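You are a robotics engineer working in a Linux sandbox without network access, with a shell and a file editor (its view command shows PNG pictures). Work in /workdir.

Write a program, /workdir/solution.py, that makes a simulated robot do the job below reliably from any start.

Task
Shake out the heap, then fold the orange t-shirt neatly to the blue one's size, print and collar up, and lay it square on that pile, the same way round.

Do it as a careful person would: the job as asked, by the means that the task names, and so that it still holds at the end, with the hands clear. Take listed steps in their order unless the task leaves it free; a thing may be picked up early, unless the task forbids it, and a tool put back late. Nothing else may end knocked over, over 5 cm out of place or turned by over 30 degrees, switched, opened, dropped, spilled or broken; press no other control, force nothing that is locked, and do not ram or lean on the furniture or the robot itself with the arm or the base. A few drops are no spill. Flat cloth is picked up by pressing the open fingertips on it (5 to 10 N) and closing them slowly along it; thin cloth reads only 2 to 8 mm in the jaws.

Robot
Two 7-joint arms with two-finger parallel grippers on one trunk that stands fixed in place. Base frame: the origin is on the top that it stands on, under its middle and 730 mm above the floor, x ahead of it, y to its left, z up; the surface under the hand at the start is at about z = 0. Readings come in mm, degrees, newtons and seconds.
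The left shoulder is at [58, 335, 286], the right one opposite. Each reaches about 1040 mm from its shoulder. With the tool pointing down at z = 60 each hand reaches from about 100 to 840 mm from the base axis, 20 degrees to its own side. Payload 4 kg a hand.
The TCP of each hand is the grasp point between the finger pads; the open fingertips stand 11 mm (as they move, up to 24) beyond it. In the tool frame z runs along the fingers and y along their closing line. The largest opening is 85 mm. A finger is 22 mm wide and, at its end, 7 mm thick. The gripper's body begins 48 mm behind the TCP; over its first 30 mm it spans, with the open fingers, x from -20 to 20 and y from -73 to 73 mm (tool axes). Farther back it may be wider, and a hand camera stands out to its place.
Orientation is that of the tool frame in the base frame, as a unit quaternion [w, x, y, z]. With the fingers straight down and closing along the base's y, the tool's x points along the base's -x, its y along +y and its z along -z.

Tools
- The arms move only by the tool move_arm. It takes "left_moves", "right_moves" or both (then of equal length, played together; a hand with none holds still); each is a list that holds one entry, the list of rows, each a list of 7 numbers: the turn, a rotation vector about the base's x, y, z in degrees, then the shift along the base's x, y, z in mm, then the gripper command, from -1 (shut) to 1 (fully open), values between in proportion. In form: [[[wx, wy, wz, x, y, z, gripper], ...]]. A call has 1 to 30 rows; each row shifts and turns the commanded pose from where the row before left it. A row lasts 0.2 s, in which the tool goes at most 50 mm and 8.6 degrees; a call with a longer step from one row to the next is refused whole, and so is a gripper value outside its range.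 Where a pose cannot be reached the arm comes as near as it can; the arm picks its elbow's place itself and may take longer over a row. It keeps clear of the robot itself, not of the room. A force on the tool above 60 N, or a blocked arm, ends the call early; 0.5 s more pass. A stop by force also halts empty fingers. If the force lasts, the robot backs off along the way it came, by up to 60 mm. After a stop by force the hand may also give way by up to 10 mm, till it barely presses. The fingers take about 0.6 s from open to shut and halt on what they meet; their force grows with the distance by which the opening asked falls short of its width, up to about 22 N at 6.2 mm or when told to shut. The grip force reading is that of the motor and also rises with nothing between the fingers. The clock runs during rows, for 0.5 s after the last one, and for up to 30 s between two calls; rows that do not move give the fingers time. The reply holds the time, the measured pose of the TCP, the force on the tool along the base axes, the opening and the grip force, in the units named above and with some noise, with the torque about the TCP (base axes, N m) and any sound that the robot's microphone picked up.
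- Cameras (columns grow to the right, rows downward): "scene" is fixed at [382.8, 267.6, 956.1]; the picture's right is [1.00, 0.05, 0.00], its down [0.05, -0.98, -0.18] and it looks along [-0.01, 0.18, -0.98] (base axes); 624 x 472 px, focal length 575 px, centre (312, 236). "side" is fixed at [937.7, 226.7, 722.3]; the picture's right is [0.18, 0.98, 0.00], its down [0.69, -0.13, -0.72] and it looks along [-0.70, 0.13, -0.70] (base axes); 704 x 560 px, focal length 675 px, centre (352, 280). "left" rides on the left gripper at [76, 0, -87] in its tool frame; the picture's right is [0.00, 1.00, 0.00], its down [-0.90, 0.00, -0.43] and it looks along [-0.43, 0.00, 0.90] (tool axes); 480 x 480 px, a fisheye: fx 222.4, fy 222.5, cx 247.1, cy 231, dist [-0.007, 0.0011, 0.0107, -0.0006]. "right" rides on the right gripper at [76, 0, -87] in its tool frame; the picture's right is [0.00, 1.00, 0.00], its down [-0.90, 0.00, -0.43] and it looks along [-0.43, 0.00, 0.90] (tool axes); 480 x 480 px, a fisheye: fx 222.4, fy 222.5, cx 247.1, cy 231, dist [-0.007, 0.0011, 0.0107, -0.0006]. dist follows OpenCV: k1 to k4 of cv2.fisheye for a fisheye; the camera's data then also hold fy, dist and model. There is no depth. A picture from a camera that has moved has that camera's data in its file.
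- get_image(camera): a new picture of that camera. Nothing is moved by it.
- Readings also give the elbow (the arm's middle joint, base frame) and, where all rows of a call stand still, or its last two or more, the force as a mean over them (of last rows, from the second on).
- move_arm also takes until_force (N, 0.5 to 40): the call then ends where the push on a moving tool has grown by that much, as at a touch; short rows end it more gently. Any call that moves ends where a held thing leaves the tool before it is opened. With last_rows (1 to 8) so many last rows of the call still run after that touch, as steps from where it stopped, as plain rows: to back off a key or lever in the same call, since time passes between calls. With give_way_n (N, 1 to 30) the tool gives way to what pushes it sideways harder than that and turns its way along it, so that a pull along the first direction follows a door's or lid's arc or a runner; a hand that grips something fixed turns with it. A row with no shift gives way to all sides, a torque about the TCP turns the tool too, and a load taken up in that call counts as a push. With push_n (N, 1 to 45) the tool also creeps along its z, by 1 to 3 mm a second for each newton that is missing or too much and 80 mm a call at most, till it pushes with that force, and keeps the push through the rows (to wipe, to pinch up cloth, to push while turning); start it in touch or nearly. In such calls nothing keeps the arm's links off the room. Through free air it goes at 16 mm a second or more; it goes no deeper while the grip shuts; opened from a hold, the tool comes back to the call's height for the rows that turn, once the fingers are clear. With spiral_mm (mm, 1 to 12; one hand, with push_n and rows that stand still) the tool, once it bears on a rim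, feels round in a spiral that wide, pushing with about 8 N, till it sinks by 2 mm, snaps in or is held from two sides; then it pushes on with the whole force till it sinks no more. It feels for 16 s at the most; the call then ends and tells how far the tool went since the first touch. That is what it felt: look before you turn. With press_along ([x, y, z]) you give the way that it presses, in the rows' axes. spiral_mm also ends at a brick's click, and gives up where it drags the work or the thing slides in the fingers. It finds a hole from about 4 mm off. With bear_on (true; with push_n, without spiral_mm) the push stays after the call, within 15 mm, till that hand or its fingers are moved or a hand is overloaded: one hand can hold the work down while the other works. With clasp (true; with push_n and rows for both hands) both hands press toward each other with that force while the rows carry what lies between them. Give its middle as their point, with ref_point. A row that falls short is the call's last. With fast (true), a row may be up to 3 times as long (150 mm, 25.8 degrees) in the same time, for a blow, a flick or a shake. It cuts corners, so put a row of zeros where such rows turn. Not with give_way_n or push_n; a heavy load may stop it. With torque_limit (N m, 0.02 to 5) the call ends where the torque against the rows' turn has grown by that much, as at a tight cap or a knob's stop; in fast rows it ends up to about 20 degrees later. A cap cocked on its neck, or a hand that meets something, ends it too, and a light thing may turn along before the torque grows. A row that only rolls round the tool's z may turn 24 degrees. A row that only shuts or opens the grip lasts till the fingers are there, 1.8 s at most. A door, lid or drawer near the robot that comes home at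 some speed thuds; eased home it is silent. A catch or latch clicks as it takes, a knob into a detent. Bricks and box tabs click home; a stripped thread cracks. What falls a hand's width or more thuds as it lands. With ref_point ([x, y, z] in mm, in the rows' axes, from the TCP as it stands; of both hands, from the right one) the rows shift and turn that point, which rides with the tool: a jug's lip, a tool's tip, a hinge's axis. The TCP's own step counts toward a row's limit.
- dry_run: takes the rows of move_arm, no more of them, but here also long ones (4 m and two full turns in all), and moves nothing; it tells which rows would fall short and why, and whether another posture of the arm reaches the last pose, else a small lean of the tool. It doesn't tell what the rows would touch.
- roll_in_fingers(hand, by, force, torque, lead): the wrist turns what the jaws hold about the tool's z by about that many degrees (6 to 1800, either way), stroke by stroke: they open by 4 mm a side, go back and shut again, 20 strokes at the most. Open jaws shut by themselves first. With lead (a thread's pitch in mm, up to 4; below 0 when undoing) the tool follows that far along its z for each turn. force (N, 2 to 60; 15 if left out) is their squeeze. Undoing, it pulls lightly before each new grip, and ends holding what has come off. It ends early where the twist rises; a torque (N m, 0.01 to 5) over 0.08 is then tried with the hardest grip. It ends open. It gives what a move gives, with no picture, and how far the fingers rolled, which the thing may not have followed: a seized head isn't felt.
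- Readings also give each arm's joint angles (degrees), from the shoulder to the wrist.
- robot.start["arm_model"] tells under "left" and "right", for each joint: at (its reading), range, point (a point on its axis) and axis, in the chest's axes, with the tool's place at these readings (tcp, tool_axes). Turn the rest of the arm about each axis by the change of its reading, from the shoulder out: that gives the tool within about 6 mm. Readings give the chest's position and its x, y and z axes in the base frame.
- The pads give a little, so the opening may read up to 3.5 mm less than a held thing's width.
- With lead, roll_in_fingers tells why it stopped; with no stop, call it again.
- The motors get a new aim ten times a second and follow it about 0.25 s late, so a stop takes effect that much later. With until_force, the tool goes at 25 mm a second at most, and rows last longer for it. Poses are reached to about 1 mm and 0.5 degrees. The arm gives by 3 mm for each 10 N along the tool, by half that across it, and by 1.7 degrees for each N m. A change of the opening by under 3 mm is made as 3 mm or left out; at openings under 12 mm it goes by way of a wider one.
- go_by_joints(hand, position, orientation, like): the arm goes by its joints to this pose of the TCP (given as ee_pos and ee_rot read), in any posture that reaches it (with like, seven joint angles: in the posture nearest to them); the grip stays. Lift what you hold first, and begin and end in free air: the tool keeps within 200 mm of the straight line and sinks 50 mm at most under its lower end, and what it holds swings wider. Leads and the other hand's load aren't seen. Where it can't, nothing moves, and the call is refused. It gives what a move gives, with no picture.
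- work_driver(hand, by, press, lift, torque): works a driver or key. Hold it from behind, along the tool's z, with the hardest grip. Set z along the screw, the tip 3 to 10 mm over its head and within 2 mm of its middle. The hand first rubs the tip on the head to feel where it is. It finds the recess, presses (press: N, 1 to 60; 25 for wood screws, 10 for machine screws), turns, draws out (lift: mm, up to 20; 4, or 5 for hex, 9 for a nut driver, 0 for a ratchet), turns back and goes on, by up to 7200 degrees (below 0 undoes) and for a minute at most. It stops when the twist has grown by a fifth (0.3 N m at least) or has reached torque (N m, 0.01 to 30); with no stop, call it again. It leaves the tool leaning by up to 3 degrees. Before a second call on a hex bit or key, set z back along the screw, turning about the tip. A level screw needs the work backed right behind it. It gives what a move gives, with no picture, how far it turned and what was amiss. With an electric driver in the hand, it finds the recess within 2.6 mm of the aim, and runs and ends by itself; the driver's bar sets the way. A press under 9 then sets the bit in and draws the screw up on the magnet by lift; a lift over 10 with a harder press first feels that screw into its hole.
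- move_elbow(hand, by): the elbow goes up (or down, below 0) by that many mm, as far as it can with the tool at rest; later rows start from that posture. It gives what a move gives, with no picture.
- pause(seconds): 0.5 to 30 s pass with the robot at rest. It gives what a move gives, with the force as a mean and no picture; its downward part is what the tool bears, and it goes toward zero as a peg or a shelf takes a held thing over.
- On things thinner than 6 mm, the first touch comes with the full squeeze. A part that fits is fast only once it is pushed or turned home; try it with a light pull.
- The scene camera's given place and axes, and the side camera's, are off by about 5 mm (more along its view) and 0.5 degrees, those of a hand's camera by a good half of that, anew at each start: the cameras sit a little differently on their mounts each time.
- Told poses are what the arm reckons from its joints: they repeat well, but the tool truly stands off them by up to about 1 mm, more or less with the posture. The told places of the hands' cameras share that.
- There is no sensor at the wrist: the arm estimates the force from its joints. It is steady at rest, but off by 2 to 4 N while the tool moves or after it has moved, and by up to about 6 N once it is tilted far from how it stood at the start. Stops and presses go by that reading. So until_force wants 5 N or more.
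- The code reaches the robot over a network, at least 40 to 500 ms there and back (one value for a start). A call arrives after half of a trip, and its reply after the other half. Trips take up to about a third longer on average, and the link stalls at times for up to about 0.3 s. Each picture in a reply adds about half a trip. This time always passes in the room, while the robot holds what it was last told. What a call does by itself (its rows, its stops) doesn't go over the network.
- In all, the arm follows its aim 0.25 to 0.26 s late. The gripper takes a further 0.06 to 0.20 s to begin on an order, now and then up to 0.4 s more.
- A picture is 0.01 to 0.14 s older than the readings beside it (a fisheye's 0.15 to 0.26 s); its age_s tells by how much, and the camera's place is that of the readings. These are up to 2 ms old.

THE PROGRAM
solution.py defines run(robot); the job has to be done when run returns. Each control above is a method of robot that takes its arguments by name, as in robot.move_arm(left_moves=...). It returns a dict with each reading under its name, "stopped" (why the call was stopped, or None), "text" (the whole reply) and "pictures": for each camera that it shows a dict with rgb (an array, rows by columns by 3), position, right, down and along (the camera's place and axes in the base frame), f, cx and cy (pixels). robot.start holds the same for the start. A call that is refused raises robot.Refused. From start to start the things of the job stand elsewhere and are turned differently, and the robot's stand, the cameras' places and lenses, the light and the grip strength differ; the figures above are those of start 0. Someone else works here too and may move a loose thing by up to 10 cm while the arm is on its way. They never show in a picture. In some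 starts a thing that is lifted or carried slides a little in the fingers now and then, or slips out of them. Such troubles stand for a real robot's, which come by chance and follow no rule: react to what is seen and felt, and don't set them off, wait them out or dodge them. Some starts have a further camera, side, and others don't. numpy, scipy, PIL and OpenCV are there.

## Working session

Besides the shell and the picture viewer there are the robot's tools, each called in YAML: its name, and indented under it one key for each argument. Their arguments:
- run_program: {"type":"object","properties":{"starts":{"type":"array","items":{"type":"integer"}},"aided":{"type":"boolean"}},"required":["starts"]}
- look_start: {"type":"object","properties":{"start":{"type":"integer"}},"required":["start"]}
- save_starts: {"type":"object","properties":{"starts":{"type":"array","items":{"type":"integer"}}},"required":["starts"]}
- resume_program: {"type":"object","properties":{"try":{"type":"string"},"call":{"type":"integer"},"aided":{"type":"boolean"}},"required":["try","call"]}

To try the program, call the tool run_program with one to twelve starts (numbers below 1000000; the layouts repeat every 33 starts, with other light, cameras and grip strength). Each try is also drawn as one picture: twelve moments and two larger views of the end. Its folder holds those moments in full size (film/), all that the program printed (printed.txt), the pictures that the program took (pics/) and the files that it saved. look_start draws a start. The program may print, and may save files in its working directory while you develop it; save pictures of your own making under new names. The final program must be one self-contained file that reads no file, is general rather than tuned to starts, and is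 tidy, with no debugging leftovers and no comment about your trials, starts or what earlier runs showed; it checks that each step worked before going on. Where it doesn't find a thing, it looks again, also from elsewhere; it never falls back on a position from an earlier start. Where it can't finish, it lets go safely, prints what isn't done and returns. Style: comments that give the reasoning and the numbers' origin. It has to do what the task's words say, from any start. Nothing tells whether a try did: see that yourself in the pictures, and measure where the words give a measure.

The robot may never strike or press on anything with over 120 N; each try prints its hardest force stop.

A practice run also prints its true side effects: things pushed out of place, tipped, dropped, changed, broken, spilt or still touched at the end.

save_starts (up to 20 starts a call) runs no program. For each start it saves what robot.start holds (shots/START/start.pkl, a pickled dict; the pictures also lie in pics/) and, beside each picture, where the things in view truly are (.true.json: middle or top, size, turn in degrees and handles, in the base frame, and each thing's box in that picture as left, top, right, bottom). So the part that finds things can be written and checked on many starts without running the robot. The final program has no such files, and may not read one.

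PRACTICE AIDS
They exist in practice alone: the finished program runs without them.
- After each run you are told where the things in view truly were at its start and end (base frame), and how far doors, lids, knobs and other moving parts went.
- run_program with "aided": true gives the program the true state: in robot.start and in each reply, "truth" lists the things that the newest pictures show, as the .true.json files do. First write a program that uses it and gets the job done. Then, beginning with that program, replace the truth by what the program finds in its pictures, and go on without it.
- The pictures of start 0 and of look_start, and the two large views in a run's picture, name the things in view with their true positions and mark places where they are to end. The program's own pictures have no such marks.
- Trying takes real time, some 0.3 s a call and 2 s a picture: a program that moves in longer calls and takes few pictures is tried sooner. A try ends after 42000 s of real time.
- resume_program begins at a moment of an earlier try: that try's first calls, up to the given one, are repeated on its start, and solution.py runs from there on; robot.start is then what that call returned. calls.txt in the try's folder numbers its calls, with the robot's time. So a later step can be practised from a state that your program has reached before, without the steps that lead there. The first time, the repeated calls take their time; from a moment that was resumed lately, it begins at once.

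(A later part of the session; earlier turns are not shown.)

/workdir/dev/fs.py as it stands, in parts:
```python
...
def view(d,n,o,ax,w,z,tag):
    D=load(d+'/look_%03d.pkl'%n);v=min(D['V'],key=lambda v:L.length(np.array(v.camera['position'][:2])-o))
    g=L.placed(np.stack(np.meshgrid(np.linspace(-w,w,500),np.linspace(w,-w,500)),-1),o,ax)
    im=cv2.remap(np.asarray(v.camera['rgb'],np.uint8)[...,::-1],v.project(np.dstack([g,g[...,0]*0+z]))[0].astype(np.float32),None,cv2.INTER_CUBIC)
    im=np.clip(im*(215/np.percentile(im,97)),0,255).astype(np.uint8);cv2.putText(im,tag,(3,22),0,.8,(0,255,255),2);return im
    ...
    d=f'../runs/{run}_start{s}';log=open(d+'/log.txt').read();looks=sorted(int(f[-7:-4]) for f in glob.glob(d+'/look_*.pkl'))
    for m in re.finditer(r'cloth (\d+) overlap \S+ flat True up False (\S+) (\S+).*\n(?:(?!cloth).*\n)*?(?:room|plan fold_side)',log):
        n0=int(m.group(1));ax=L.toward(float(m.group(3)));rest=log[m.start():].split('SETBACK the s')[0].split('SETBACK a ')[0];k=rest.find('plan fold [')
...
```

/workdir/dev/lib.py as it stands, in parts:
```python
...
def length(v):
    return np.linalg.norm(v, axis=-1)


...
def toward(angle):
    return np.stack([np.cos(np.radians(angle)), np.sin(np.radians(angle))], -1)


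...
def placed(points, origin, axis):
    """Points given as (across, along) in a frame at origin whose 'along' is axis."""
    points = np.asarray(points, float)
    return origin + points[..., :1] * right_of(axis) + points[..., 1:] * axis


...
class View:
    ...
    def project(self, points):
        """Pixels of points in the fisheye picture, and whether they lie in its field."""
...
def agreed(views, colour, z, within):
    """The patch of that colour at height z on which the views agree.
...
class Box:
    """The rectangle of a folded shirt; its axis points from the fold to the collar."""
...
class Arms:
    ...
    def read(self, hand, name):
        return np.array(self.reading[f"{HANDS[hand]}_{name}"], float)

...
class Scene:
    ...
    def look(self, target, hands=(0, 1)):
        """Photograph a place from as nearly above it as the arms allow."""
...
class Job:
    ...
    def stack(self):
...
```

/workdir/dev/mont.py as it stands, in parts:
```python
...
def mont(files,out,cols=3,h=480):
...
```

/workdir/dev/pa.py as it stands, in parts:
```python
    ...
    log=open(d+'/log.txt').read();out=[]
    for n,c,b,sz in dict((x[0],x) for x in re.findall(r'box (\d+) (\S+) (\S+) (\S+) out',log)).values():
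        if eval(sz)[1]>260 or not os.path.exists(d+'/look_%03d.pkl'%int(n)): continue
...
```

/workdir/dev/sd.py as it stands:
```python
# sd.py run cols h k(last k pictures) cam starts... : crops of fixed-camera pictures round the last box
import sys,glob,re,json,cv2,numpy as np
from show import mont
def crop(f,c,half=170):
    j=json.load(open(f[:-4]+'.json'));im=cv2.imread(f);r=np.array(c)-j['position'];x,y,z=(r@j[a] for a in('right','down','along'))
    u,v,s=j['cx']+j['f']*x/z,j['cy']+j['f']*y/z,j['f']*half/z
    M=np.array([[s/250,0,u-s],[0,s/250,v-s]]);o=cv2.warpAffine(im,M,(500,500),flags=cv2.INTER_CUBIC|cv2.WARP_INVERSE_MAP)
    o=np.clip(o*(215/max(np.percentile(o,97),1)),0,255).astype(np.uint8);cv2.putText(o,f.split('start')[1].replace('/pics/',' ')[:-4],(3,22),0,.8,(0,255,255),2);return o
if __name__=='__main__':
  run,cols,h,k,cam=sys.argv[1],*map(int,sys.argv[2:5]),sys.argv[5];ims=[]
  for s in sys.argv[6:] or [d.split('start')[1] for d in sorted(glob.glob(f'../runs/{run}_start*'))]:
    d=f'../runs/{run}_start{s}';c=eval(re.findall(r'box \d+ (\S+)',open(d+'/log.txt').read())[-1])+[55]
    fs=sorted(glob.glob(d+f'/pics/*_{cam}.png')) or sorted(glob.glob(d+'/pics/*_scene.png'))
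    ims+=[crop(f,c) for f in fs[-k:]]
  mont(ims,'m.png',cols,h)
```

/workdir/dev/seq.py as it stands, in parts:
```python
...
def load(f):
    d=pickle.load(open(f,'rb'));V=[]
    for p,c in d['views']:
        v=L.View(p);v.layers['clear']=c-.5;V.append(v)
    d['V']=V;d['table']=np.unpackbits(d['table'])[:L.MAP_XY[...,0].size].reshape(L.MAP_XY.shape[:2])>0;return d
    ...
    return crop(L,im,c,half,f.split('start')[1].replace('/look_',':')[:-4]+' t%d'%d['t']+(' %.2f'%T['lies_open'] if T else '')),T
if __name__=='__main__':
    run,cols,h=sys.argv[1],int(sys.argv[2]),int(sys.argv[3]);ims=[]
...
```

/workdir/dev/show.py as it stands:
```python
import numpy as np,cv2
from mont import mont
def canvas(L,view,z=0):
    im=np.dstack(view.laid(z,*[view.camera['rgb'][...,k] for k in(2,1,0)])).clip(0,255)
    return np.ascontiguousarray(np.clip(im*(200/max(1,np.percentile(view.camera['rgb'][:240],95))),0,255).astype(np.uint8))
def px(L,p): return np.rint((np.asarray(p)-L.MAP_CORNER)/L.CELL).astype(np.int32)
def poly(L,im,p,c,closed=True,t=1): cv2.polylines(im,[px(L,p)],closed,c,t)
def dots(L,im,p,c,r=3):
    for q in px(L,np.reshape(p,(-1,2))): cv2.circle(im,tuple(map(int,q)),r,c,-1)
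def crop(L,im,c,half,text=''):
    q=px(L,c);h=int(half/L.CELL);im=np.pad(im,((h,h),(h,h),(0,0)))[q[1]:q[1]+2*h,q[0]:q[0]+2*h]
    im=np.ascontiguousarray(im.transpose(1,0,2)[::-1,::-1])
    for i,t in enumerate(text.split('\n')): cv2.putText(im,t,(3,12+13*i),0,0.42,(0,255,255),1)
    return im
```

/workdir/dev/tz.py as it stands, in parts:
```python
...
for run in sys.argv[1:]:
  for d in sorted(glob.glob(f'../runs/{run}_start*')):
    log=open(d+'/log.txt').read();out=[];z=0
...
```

View /workdir/dev/m.png

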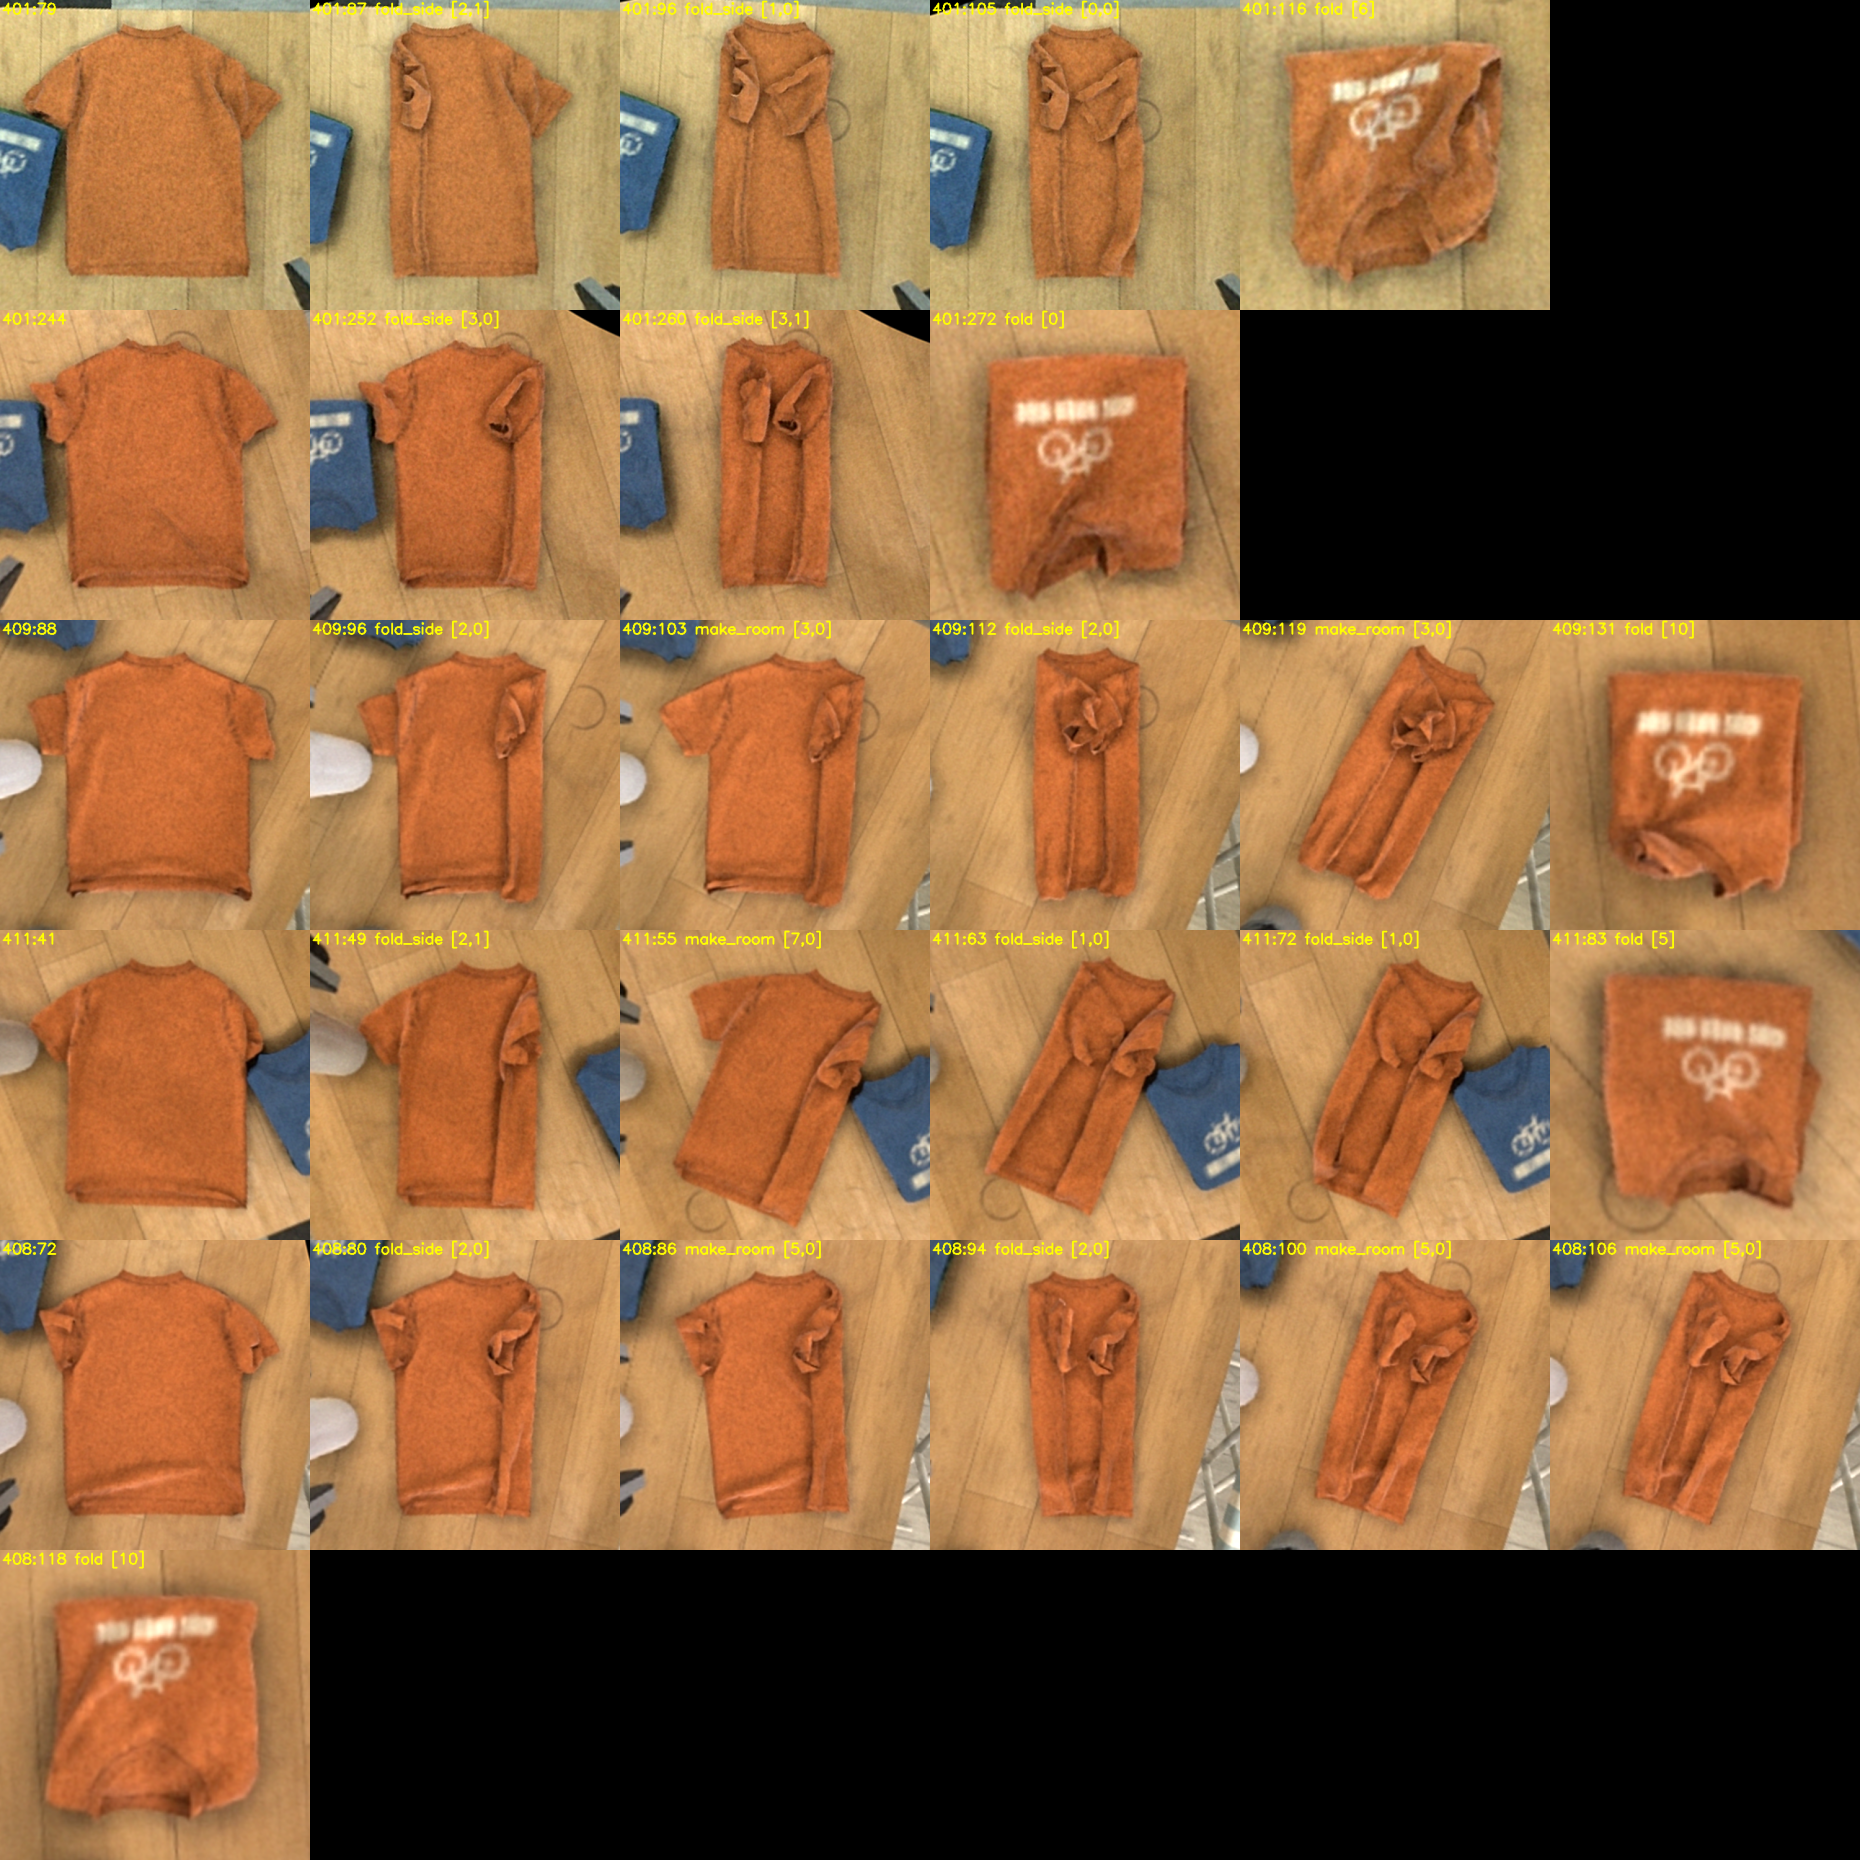

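```bash
cd /workdir/dev; export OMP_NUM_THREADS=1; rm m.png; python3 sd.py 020 6 310 6 side 402 403 404 407 408; grep -h "plan stack \[" ../runs/020*/log.txt | tr '\n' ' '
```

```text
plan stack [1,0] 5/5 plan stack [0,6] 5/5 plan stack [0,6] 10/10 plan stack [0,1] 2/5 plan stack [0,6] 7/7 plan stack [0,1] 3/7 plan stack [0,0] 4/4 plan stack [0,0] 2/2 plan stack [0,2] 3/3 plan stack [0,4] 4/4 plan stack [3,6] 4/7 plan stack [2,0] 5/6 plan stack [0,16] 11/11 plan stack [0,10] 6/6 plan stack [2,0] 6/7 plan stack [0,6] 4/4 plan stack [0,0] 3/3 
```

View /workdir/dev/m.png

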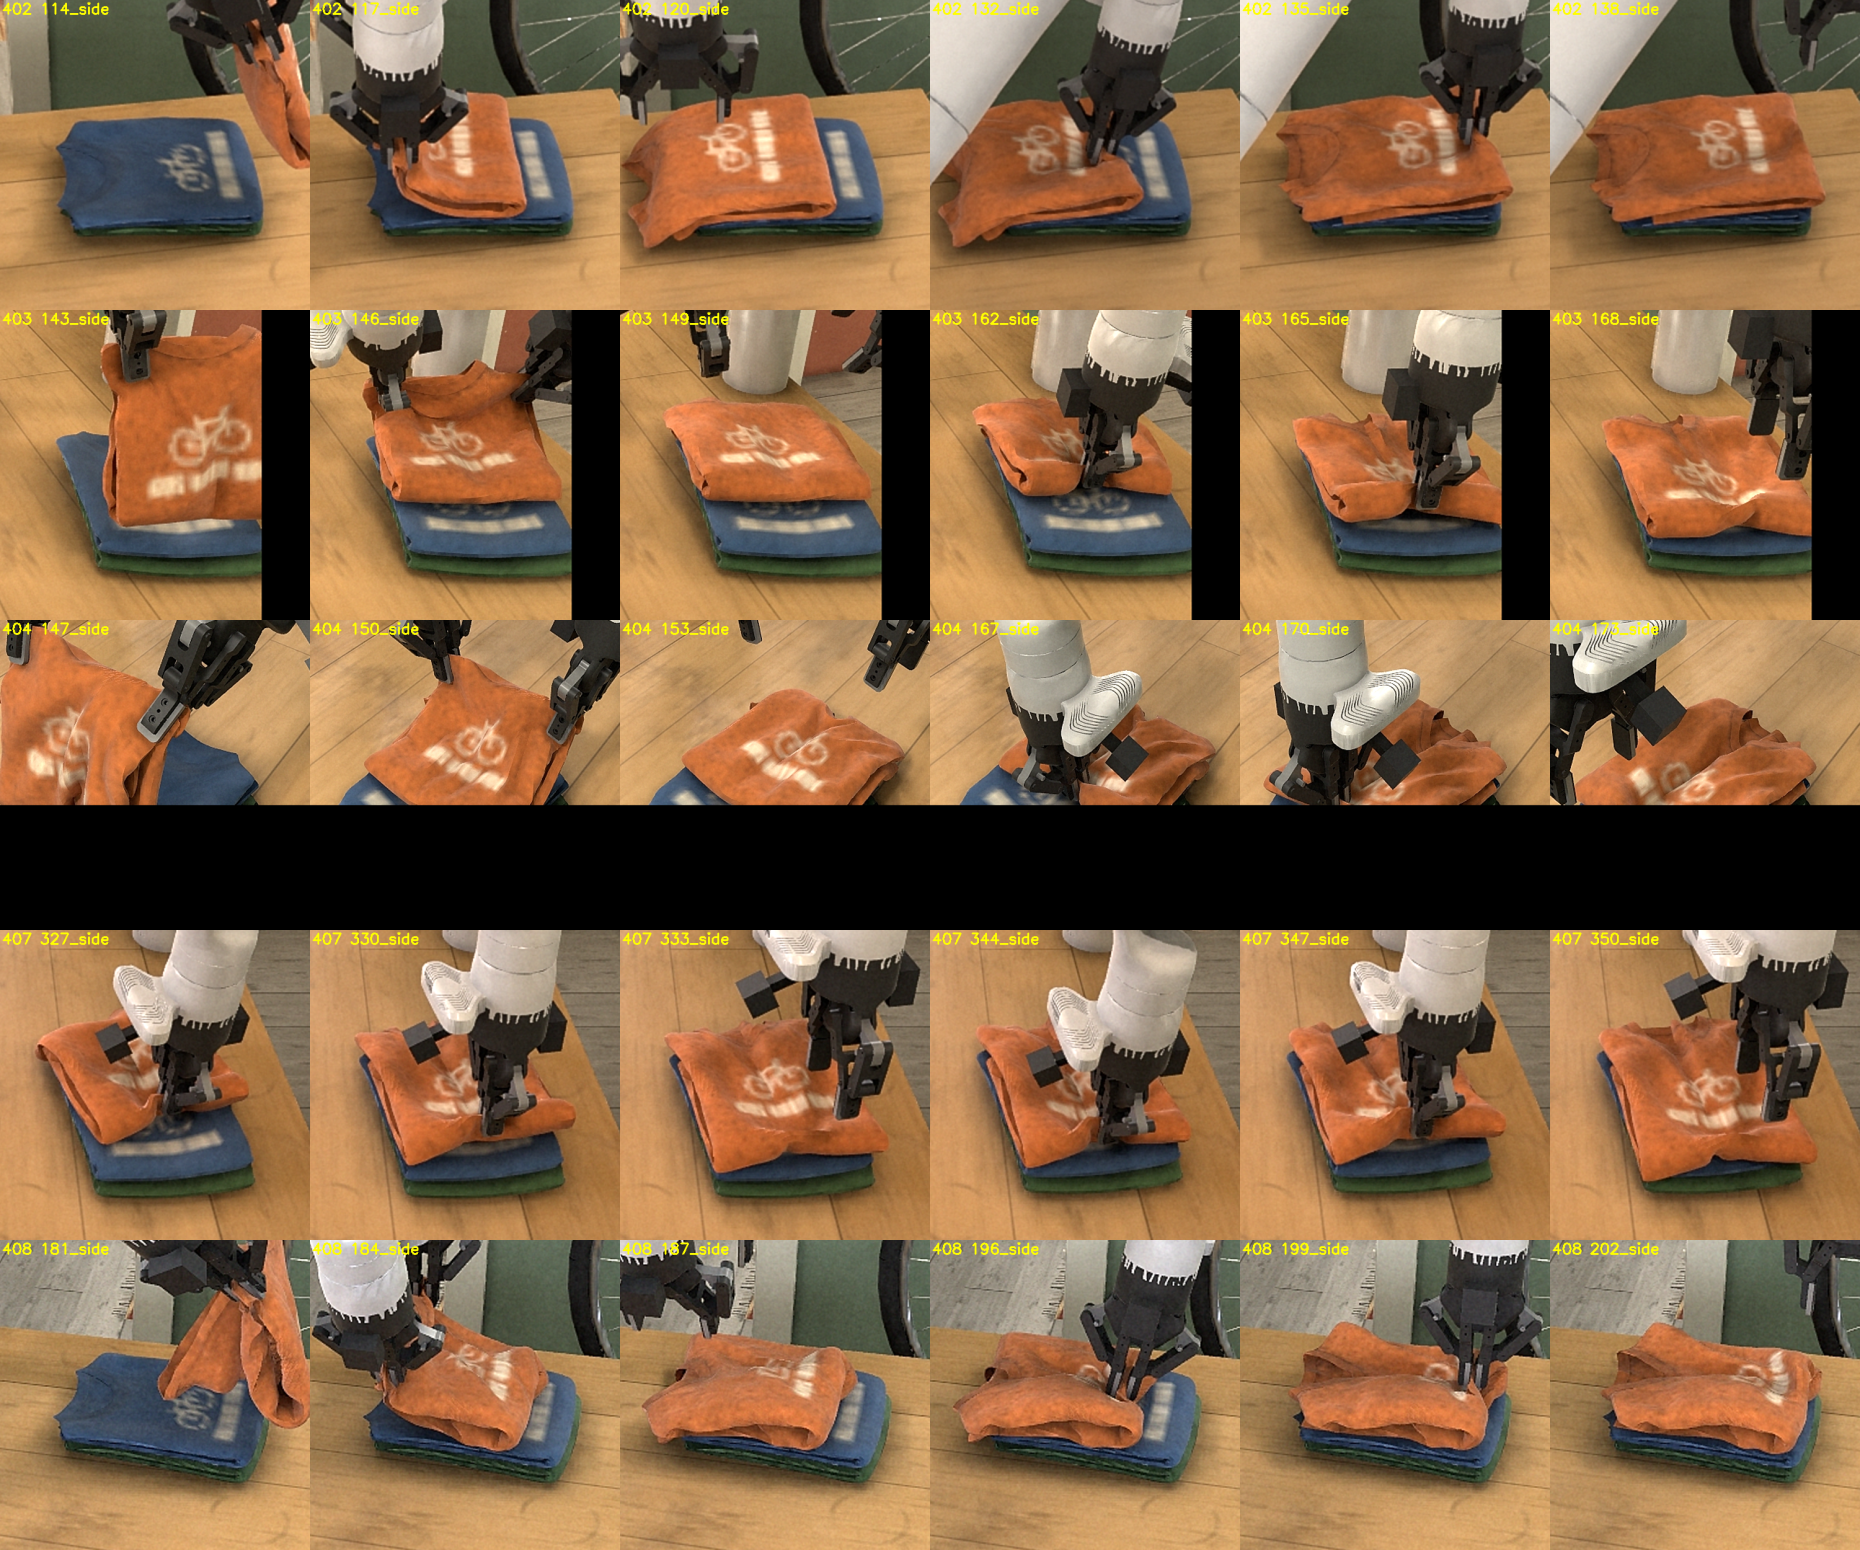

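```bash
cd /workdir/dev; export OMP_NUM_THREADS=1; cat > st.py <<'E'
# st.py run : stereo height maps of the last look
import sys,re,os
from seq import *
from scipy import ndimage as N
def heights(V,c,ax,size,ground,half=130):
    g=L.placed(np.stack(np.meshgrid(np.arange(-half,half,2.),np.arange(half,-half,-2.)),-1),c,ax)
    G=[np.log(cv2.GaussianBlur(np.asarray(v.camera['rgb'],np.float32).sum(-1),(0,0),.7)+10) for v in V]
    zs=ground+np.arange(-8,64,2.);C=[]
    for z in zs:
        P=np.dstack([g,g[...,0]*0+z]);I=[cv2.remap(a,v.project(P)[0].astype(np.float32),None,cv2.INTER_LINEAR) for a,v in zip(G,V)]
        I=[N.gaussian_filter(i,1)-N.gaussian_filter(i,4) for i in I];f=lambda a:N.gaussian_filter(a,4)
        I=[i/np.sqrt(N.gaussian_filter(i*i,3)+1e-5) for i in I]
        C.append(f(I[0]*I[1])/np.sqrt(f(I[0]**2)*f(I[1]**2)))
    C=np.array(C);return zs[C.argmax(0)]-ground,C.max(0),g
if __name__=='__main__':
  ims=[]
  for d in sorted(glob.glob(f'../runs/{sys.argv[1]}_start*')):
    log=open(d+'/log.txt').read();n,c,b,sz=re.findall(r'box (\d+) (\S+) (\S+) (\S+) out',log)[-1];c=np.array(eval(c),float);ax=L.toward(float(b))
    V=load(d+'/look_%03d.pkl'%int(n))['V'];H,Q,g=heights(V,c,ax,eval(sz),42)
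    a=cv2.remap(np.asarray(V[0].camera['rgb'],np.uint8)[...,::-1],V[0].project(np.dstack([g,g[...,0]*0+60]))[0].astype(np.float32),None,cv2.INTER_CUBIC)
    a=np.clip(a*(215/np.percentile(a,97)),0,255).astype(np.uint8)
    h=cv2.applyColorMap(np.clip(H*5,0,255).astype(np.uint8),cv2.COLORMAP_JET);h[Q<.3]=0
    a,h=[cv2.resize(x,(390,390)) for x in(a,h)];cv2.putText(a,d[-3:]+' b%d q%.2f'%(L.length(np.subtract(*[v.camera['position'] for v in V])),np.median(Q)),(3,22),0,.8,(0,255,255),2);ims+=[a,h]
  mont(ims,'m.png',6,280)
E
rm m.png; python3 st.py 020
```

```text
(no output)
```

View /workdir/dev/m.png

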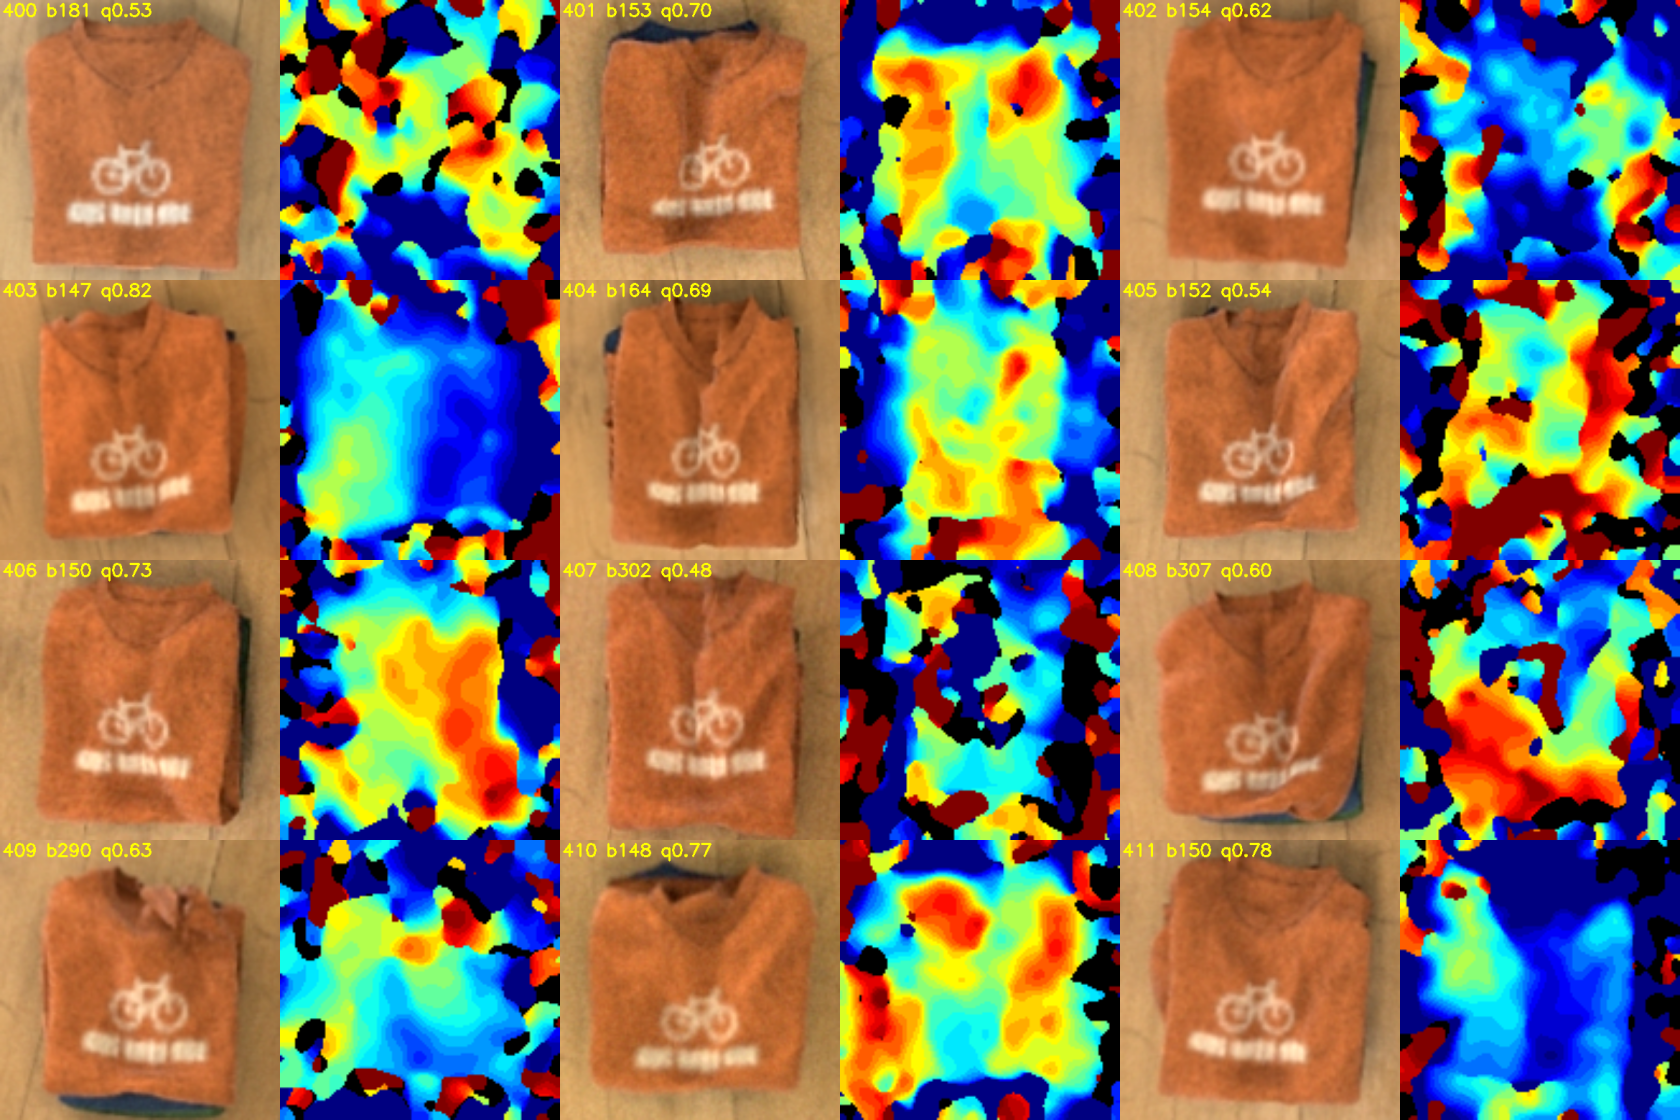

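```bash
cd /workdir/dev; export OMP_NUM_THREADS=1; cat > sp.py <<'E'
# sp.py h runs... : strip before each cross fold and the packet after it (mirrored back), with the side plans
import sys,re,os
from fs import *
ims=[]
for run in sys.argv[2:]:
  for d in sorted(glob.glob(f'../runs/{run}_start*')):
    log=open(d+'/log.txt').read()
    for m in re.finditer(r'plan fold \[(\d+)',log):
        a,b=log[:m.start()],log[m.end():]
        n,c,br,sz=re.findall(r'box (\d+) (\S+) (\S+) (\S+) out',a)[-1];ax=L.toward(float(br))
        sides=re.findall(r'plan fold_side \[(\d),?(\d?)',a[a.rindex('flat True'):]);tag=' '.join(('1' if int(p)<2 else '2')+('i' if q=='1' else '') for p,q in sides)
        nx=re.search(r'plan \S+ |\n(\d+) look.*\n(?:.*\n)*?box (\d+)',b);nb=re.search(r'box (\d+)',b)
        if not nb: continue
        n2=int(nb.group(1));D=load(d+'/look_%03d.pkl'%n2);M=L.agreed(D['V'],'orange',12,D['table'])
        s=view(d,int(n),np.array(eval(c),float),ax,235,12,'')[:,105:395].copy();cv2.putText(s,d[-3:]+' '+tag,(3,22),0,.8,(0,255,255),2)
        B=L.Box(M,-ax);p=view(d,n2,B.centre,B.axis,135,20,'')[:,::-1].copy();cv2.putText(p,'f%s %dx%d'%(m.group(1),*B.size),(3,22),0,.8,(0,255,255),2)
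        ims.append(np.hstack([s,p]))
h=int(sys.argv[1]);ims=[cv2.resize(i,(h*790//500,h),interpolation=cv2.INTER_AREA) for i in ims];ims+=[ims[0]*0]*(-len(ims)%5)
cv2.imwrite('m.png',np.vstack([np.hstack(ims[k:k+5]) for k in range(0,len(ims),5)]))
E
rm m.png; python3 sp.py 250 019 020
```

```text
(no output)
```

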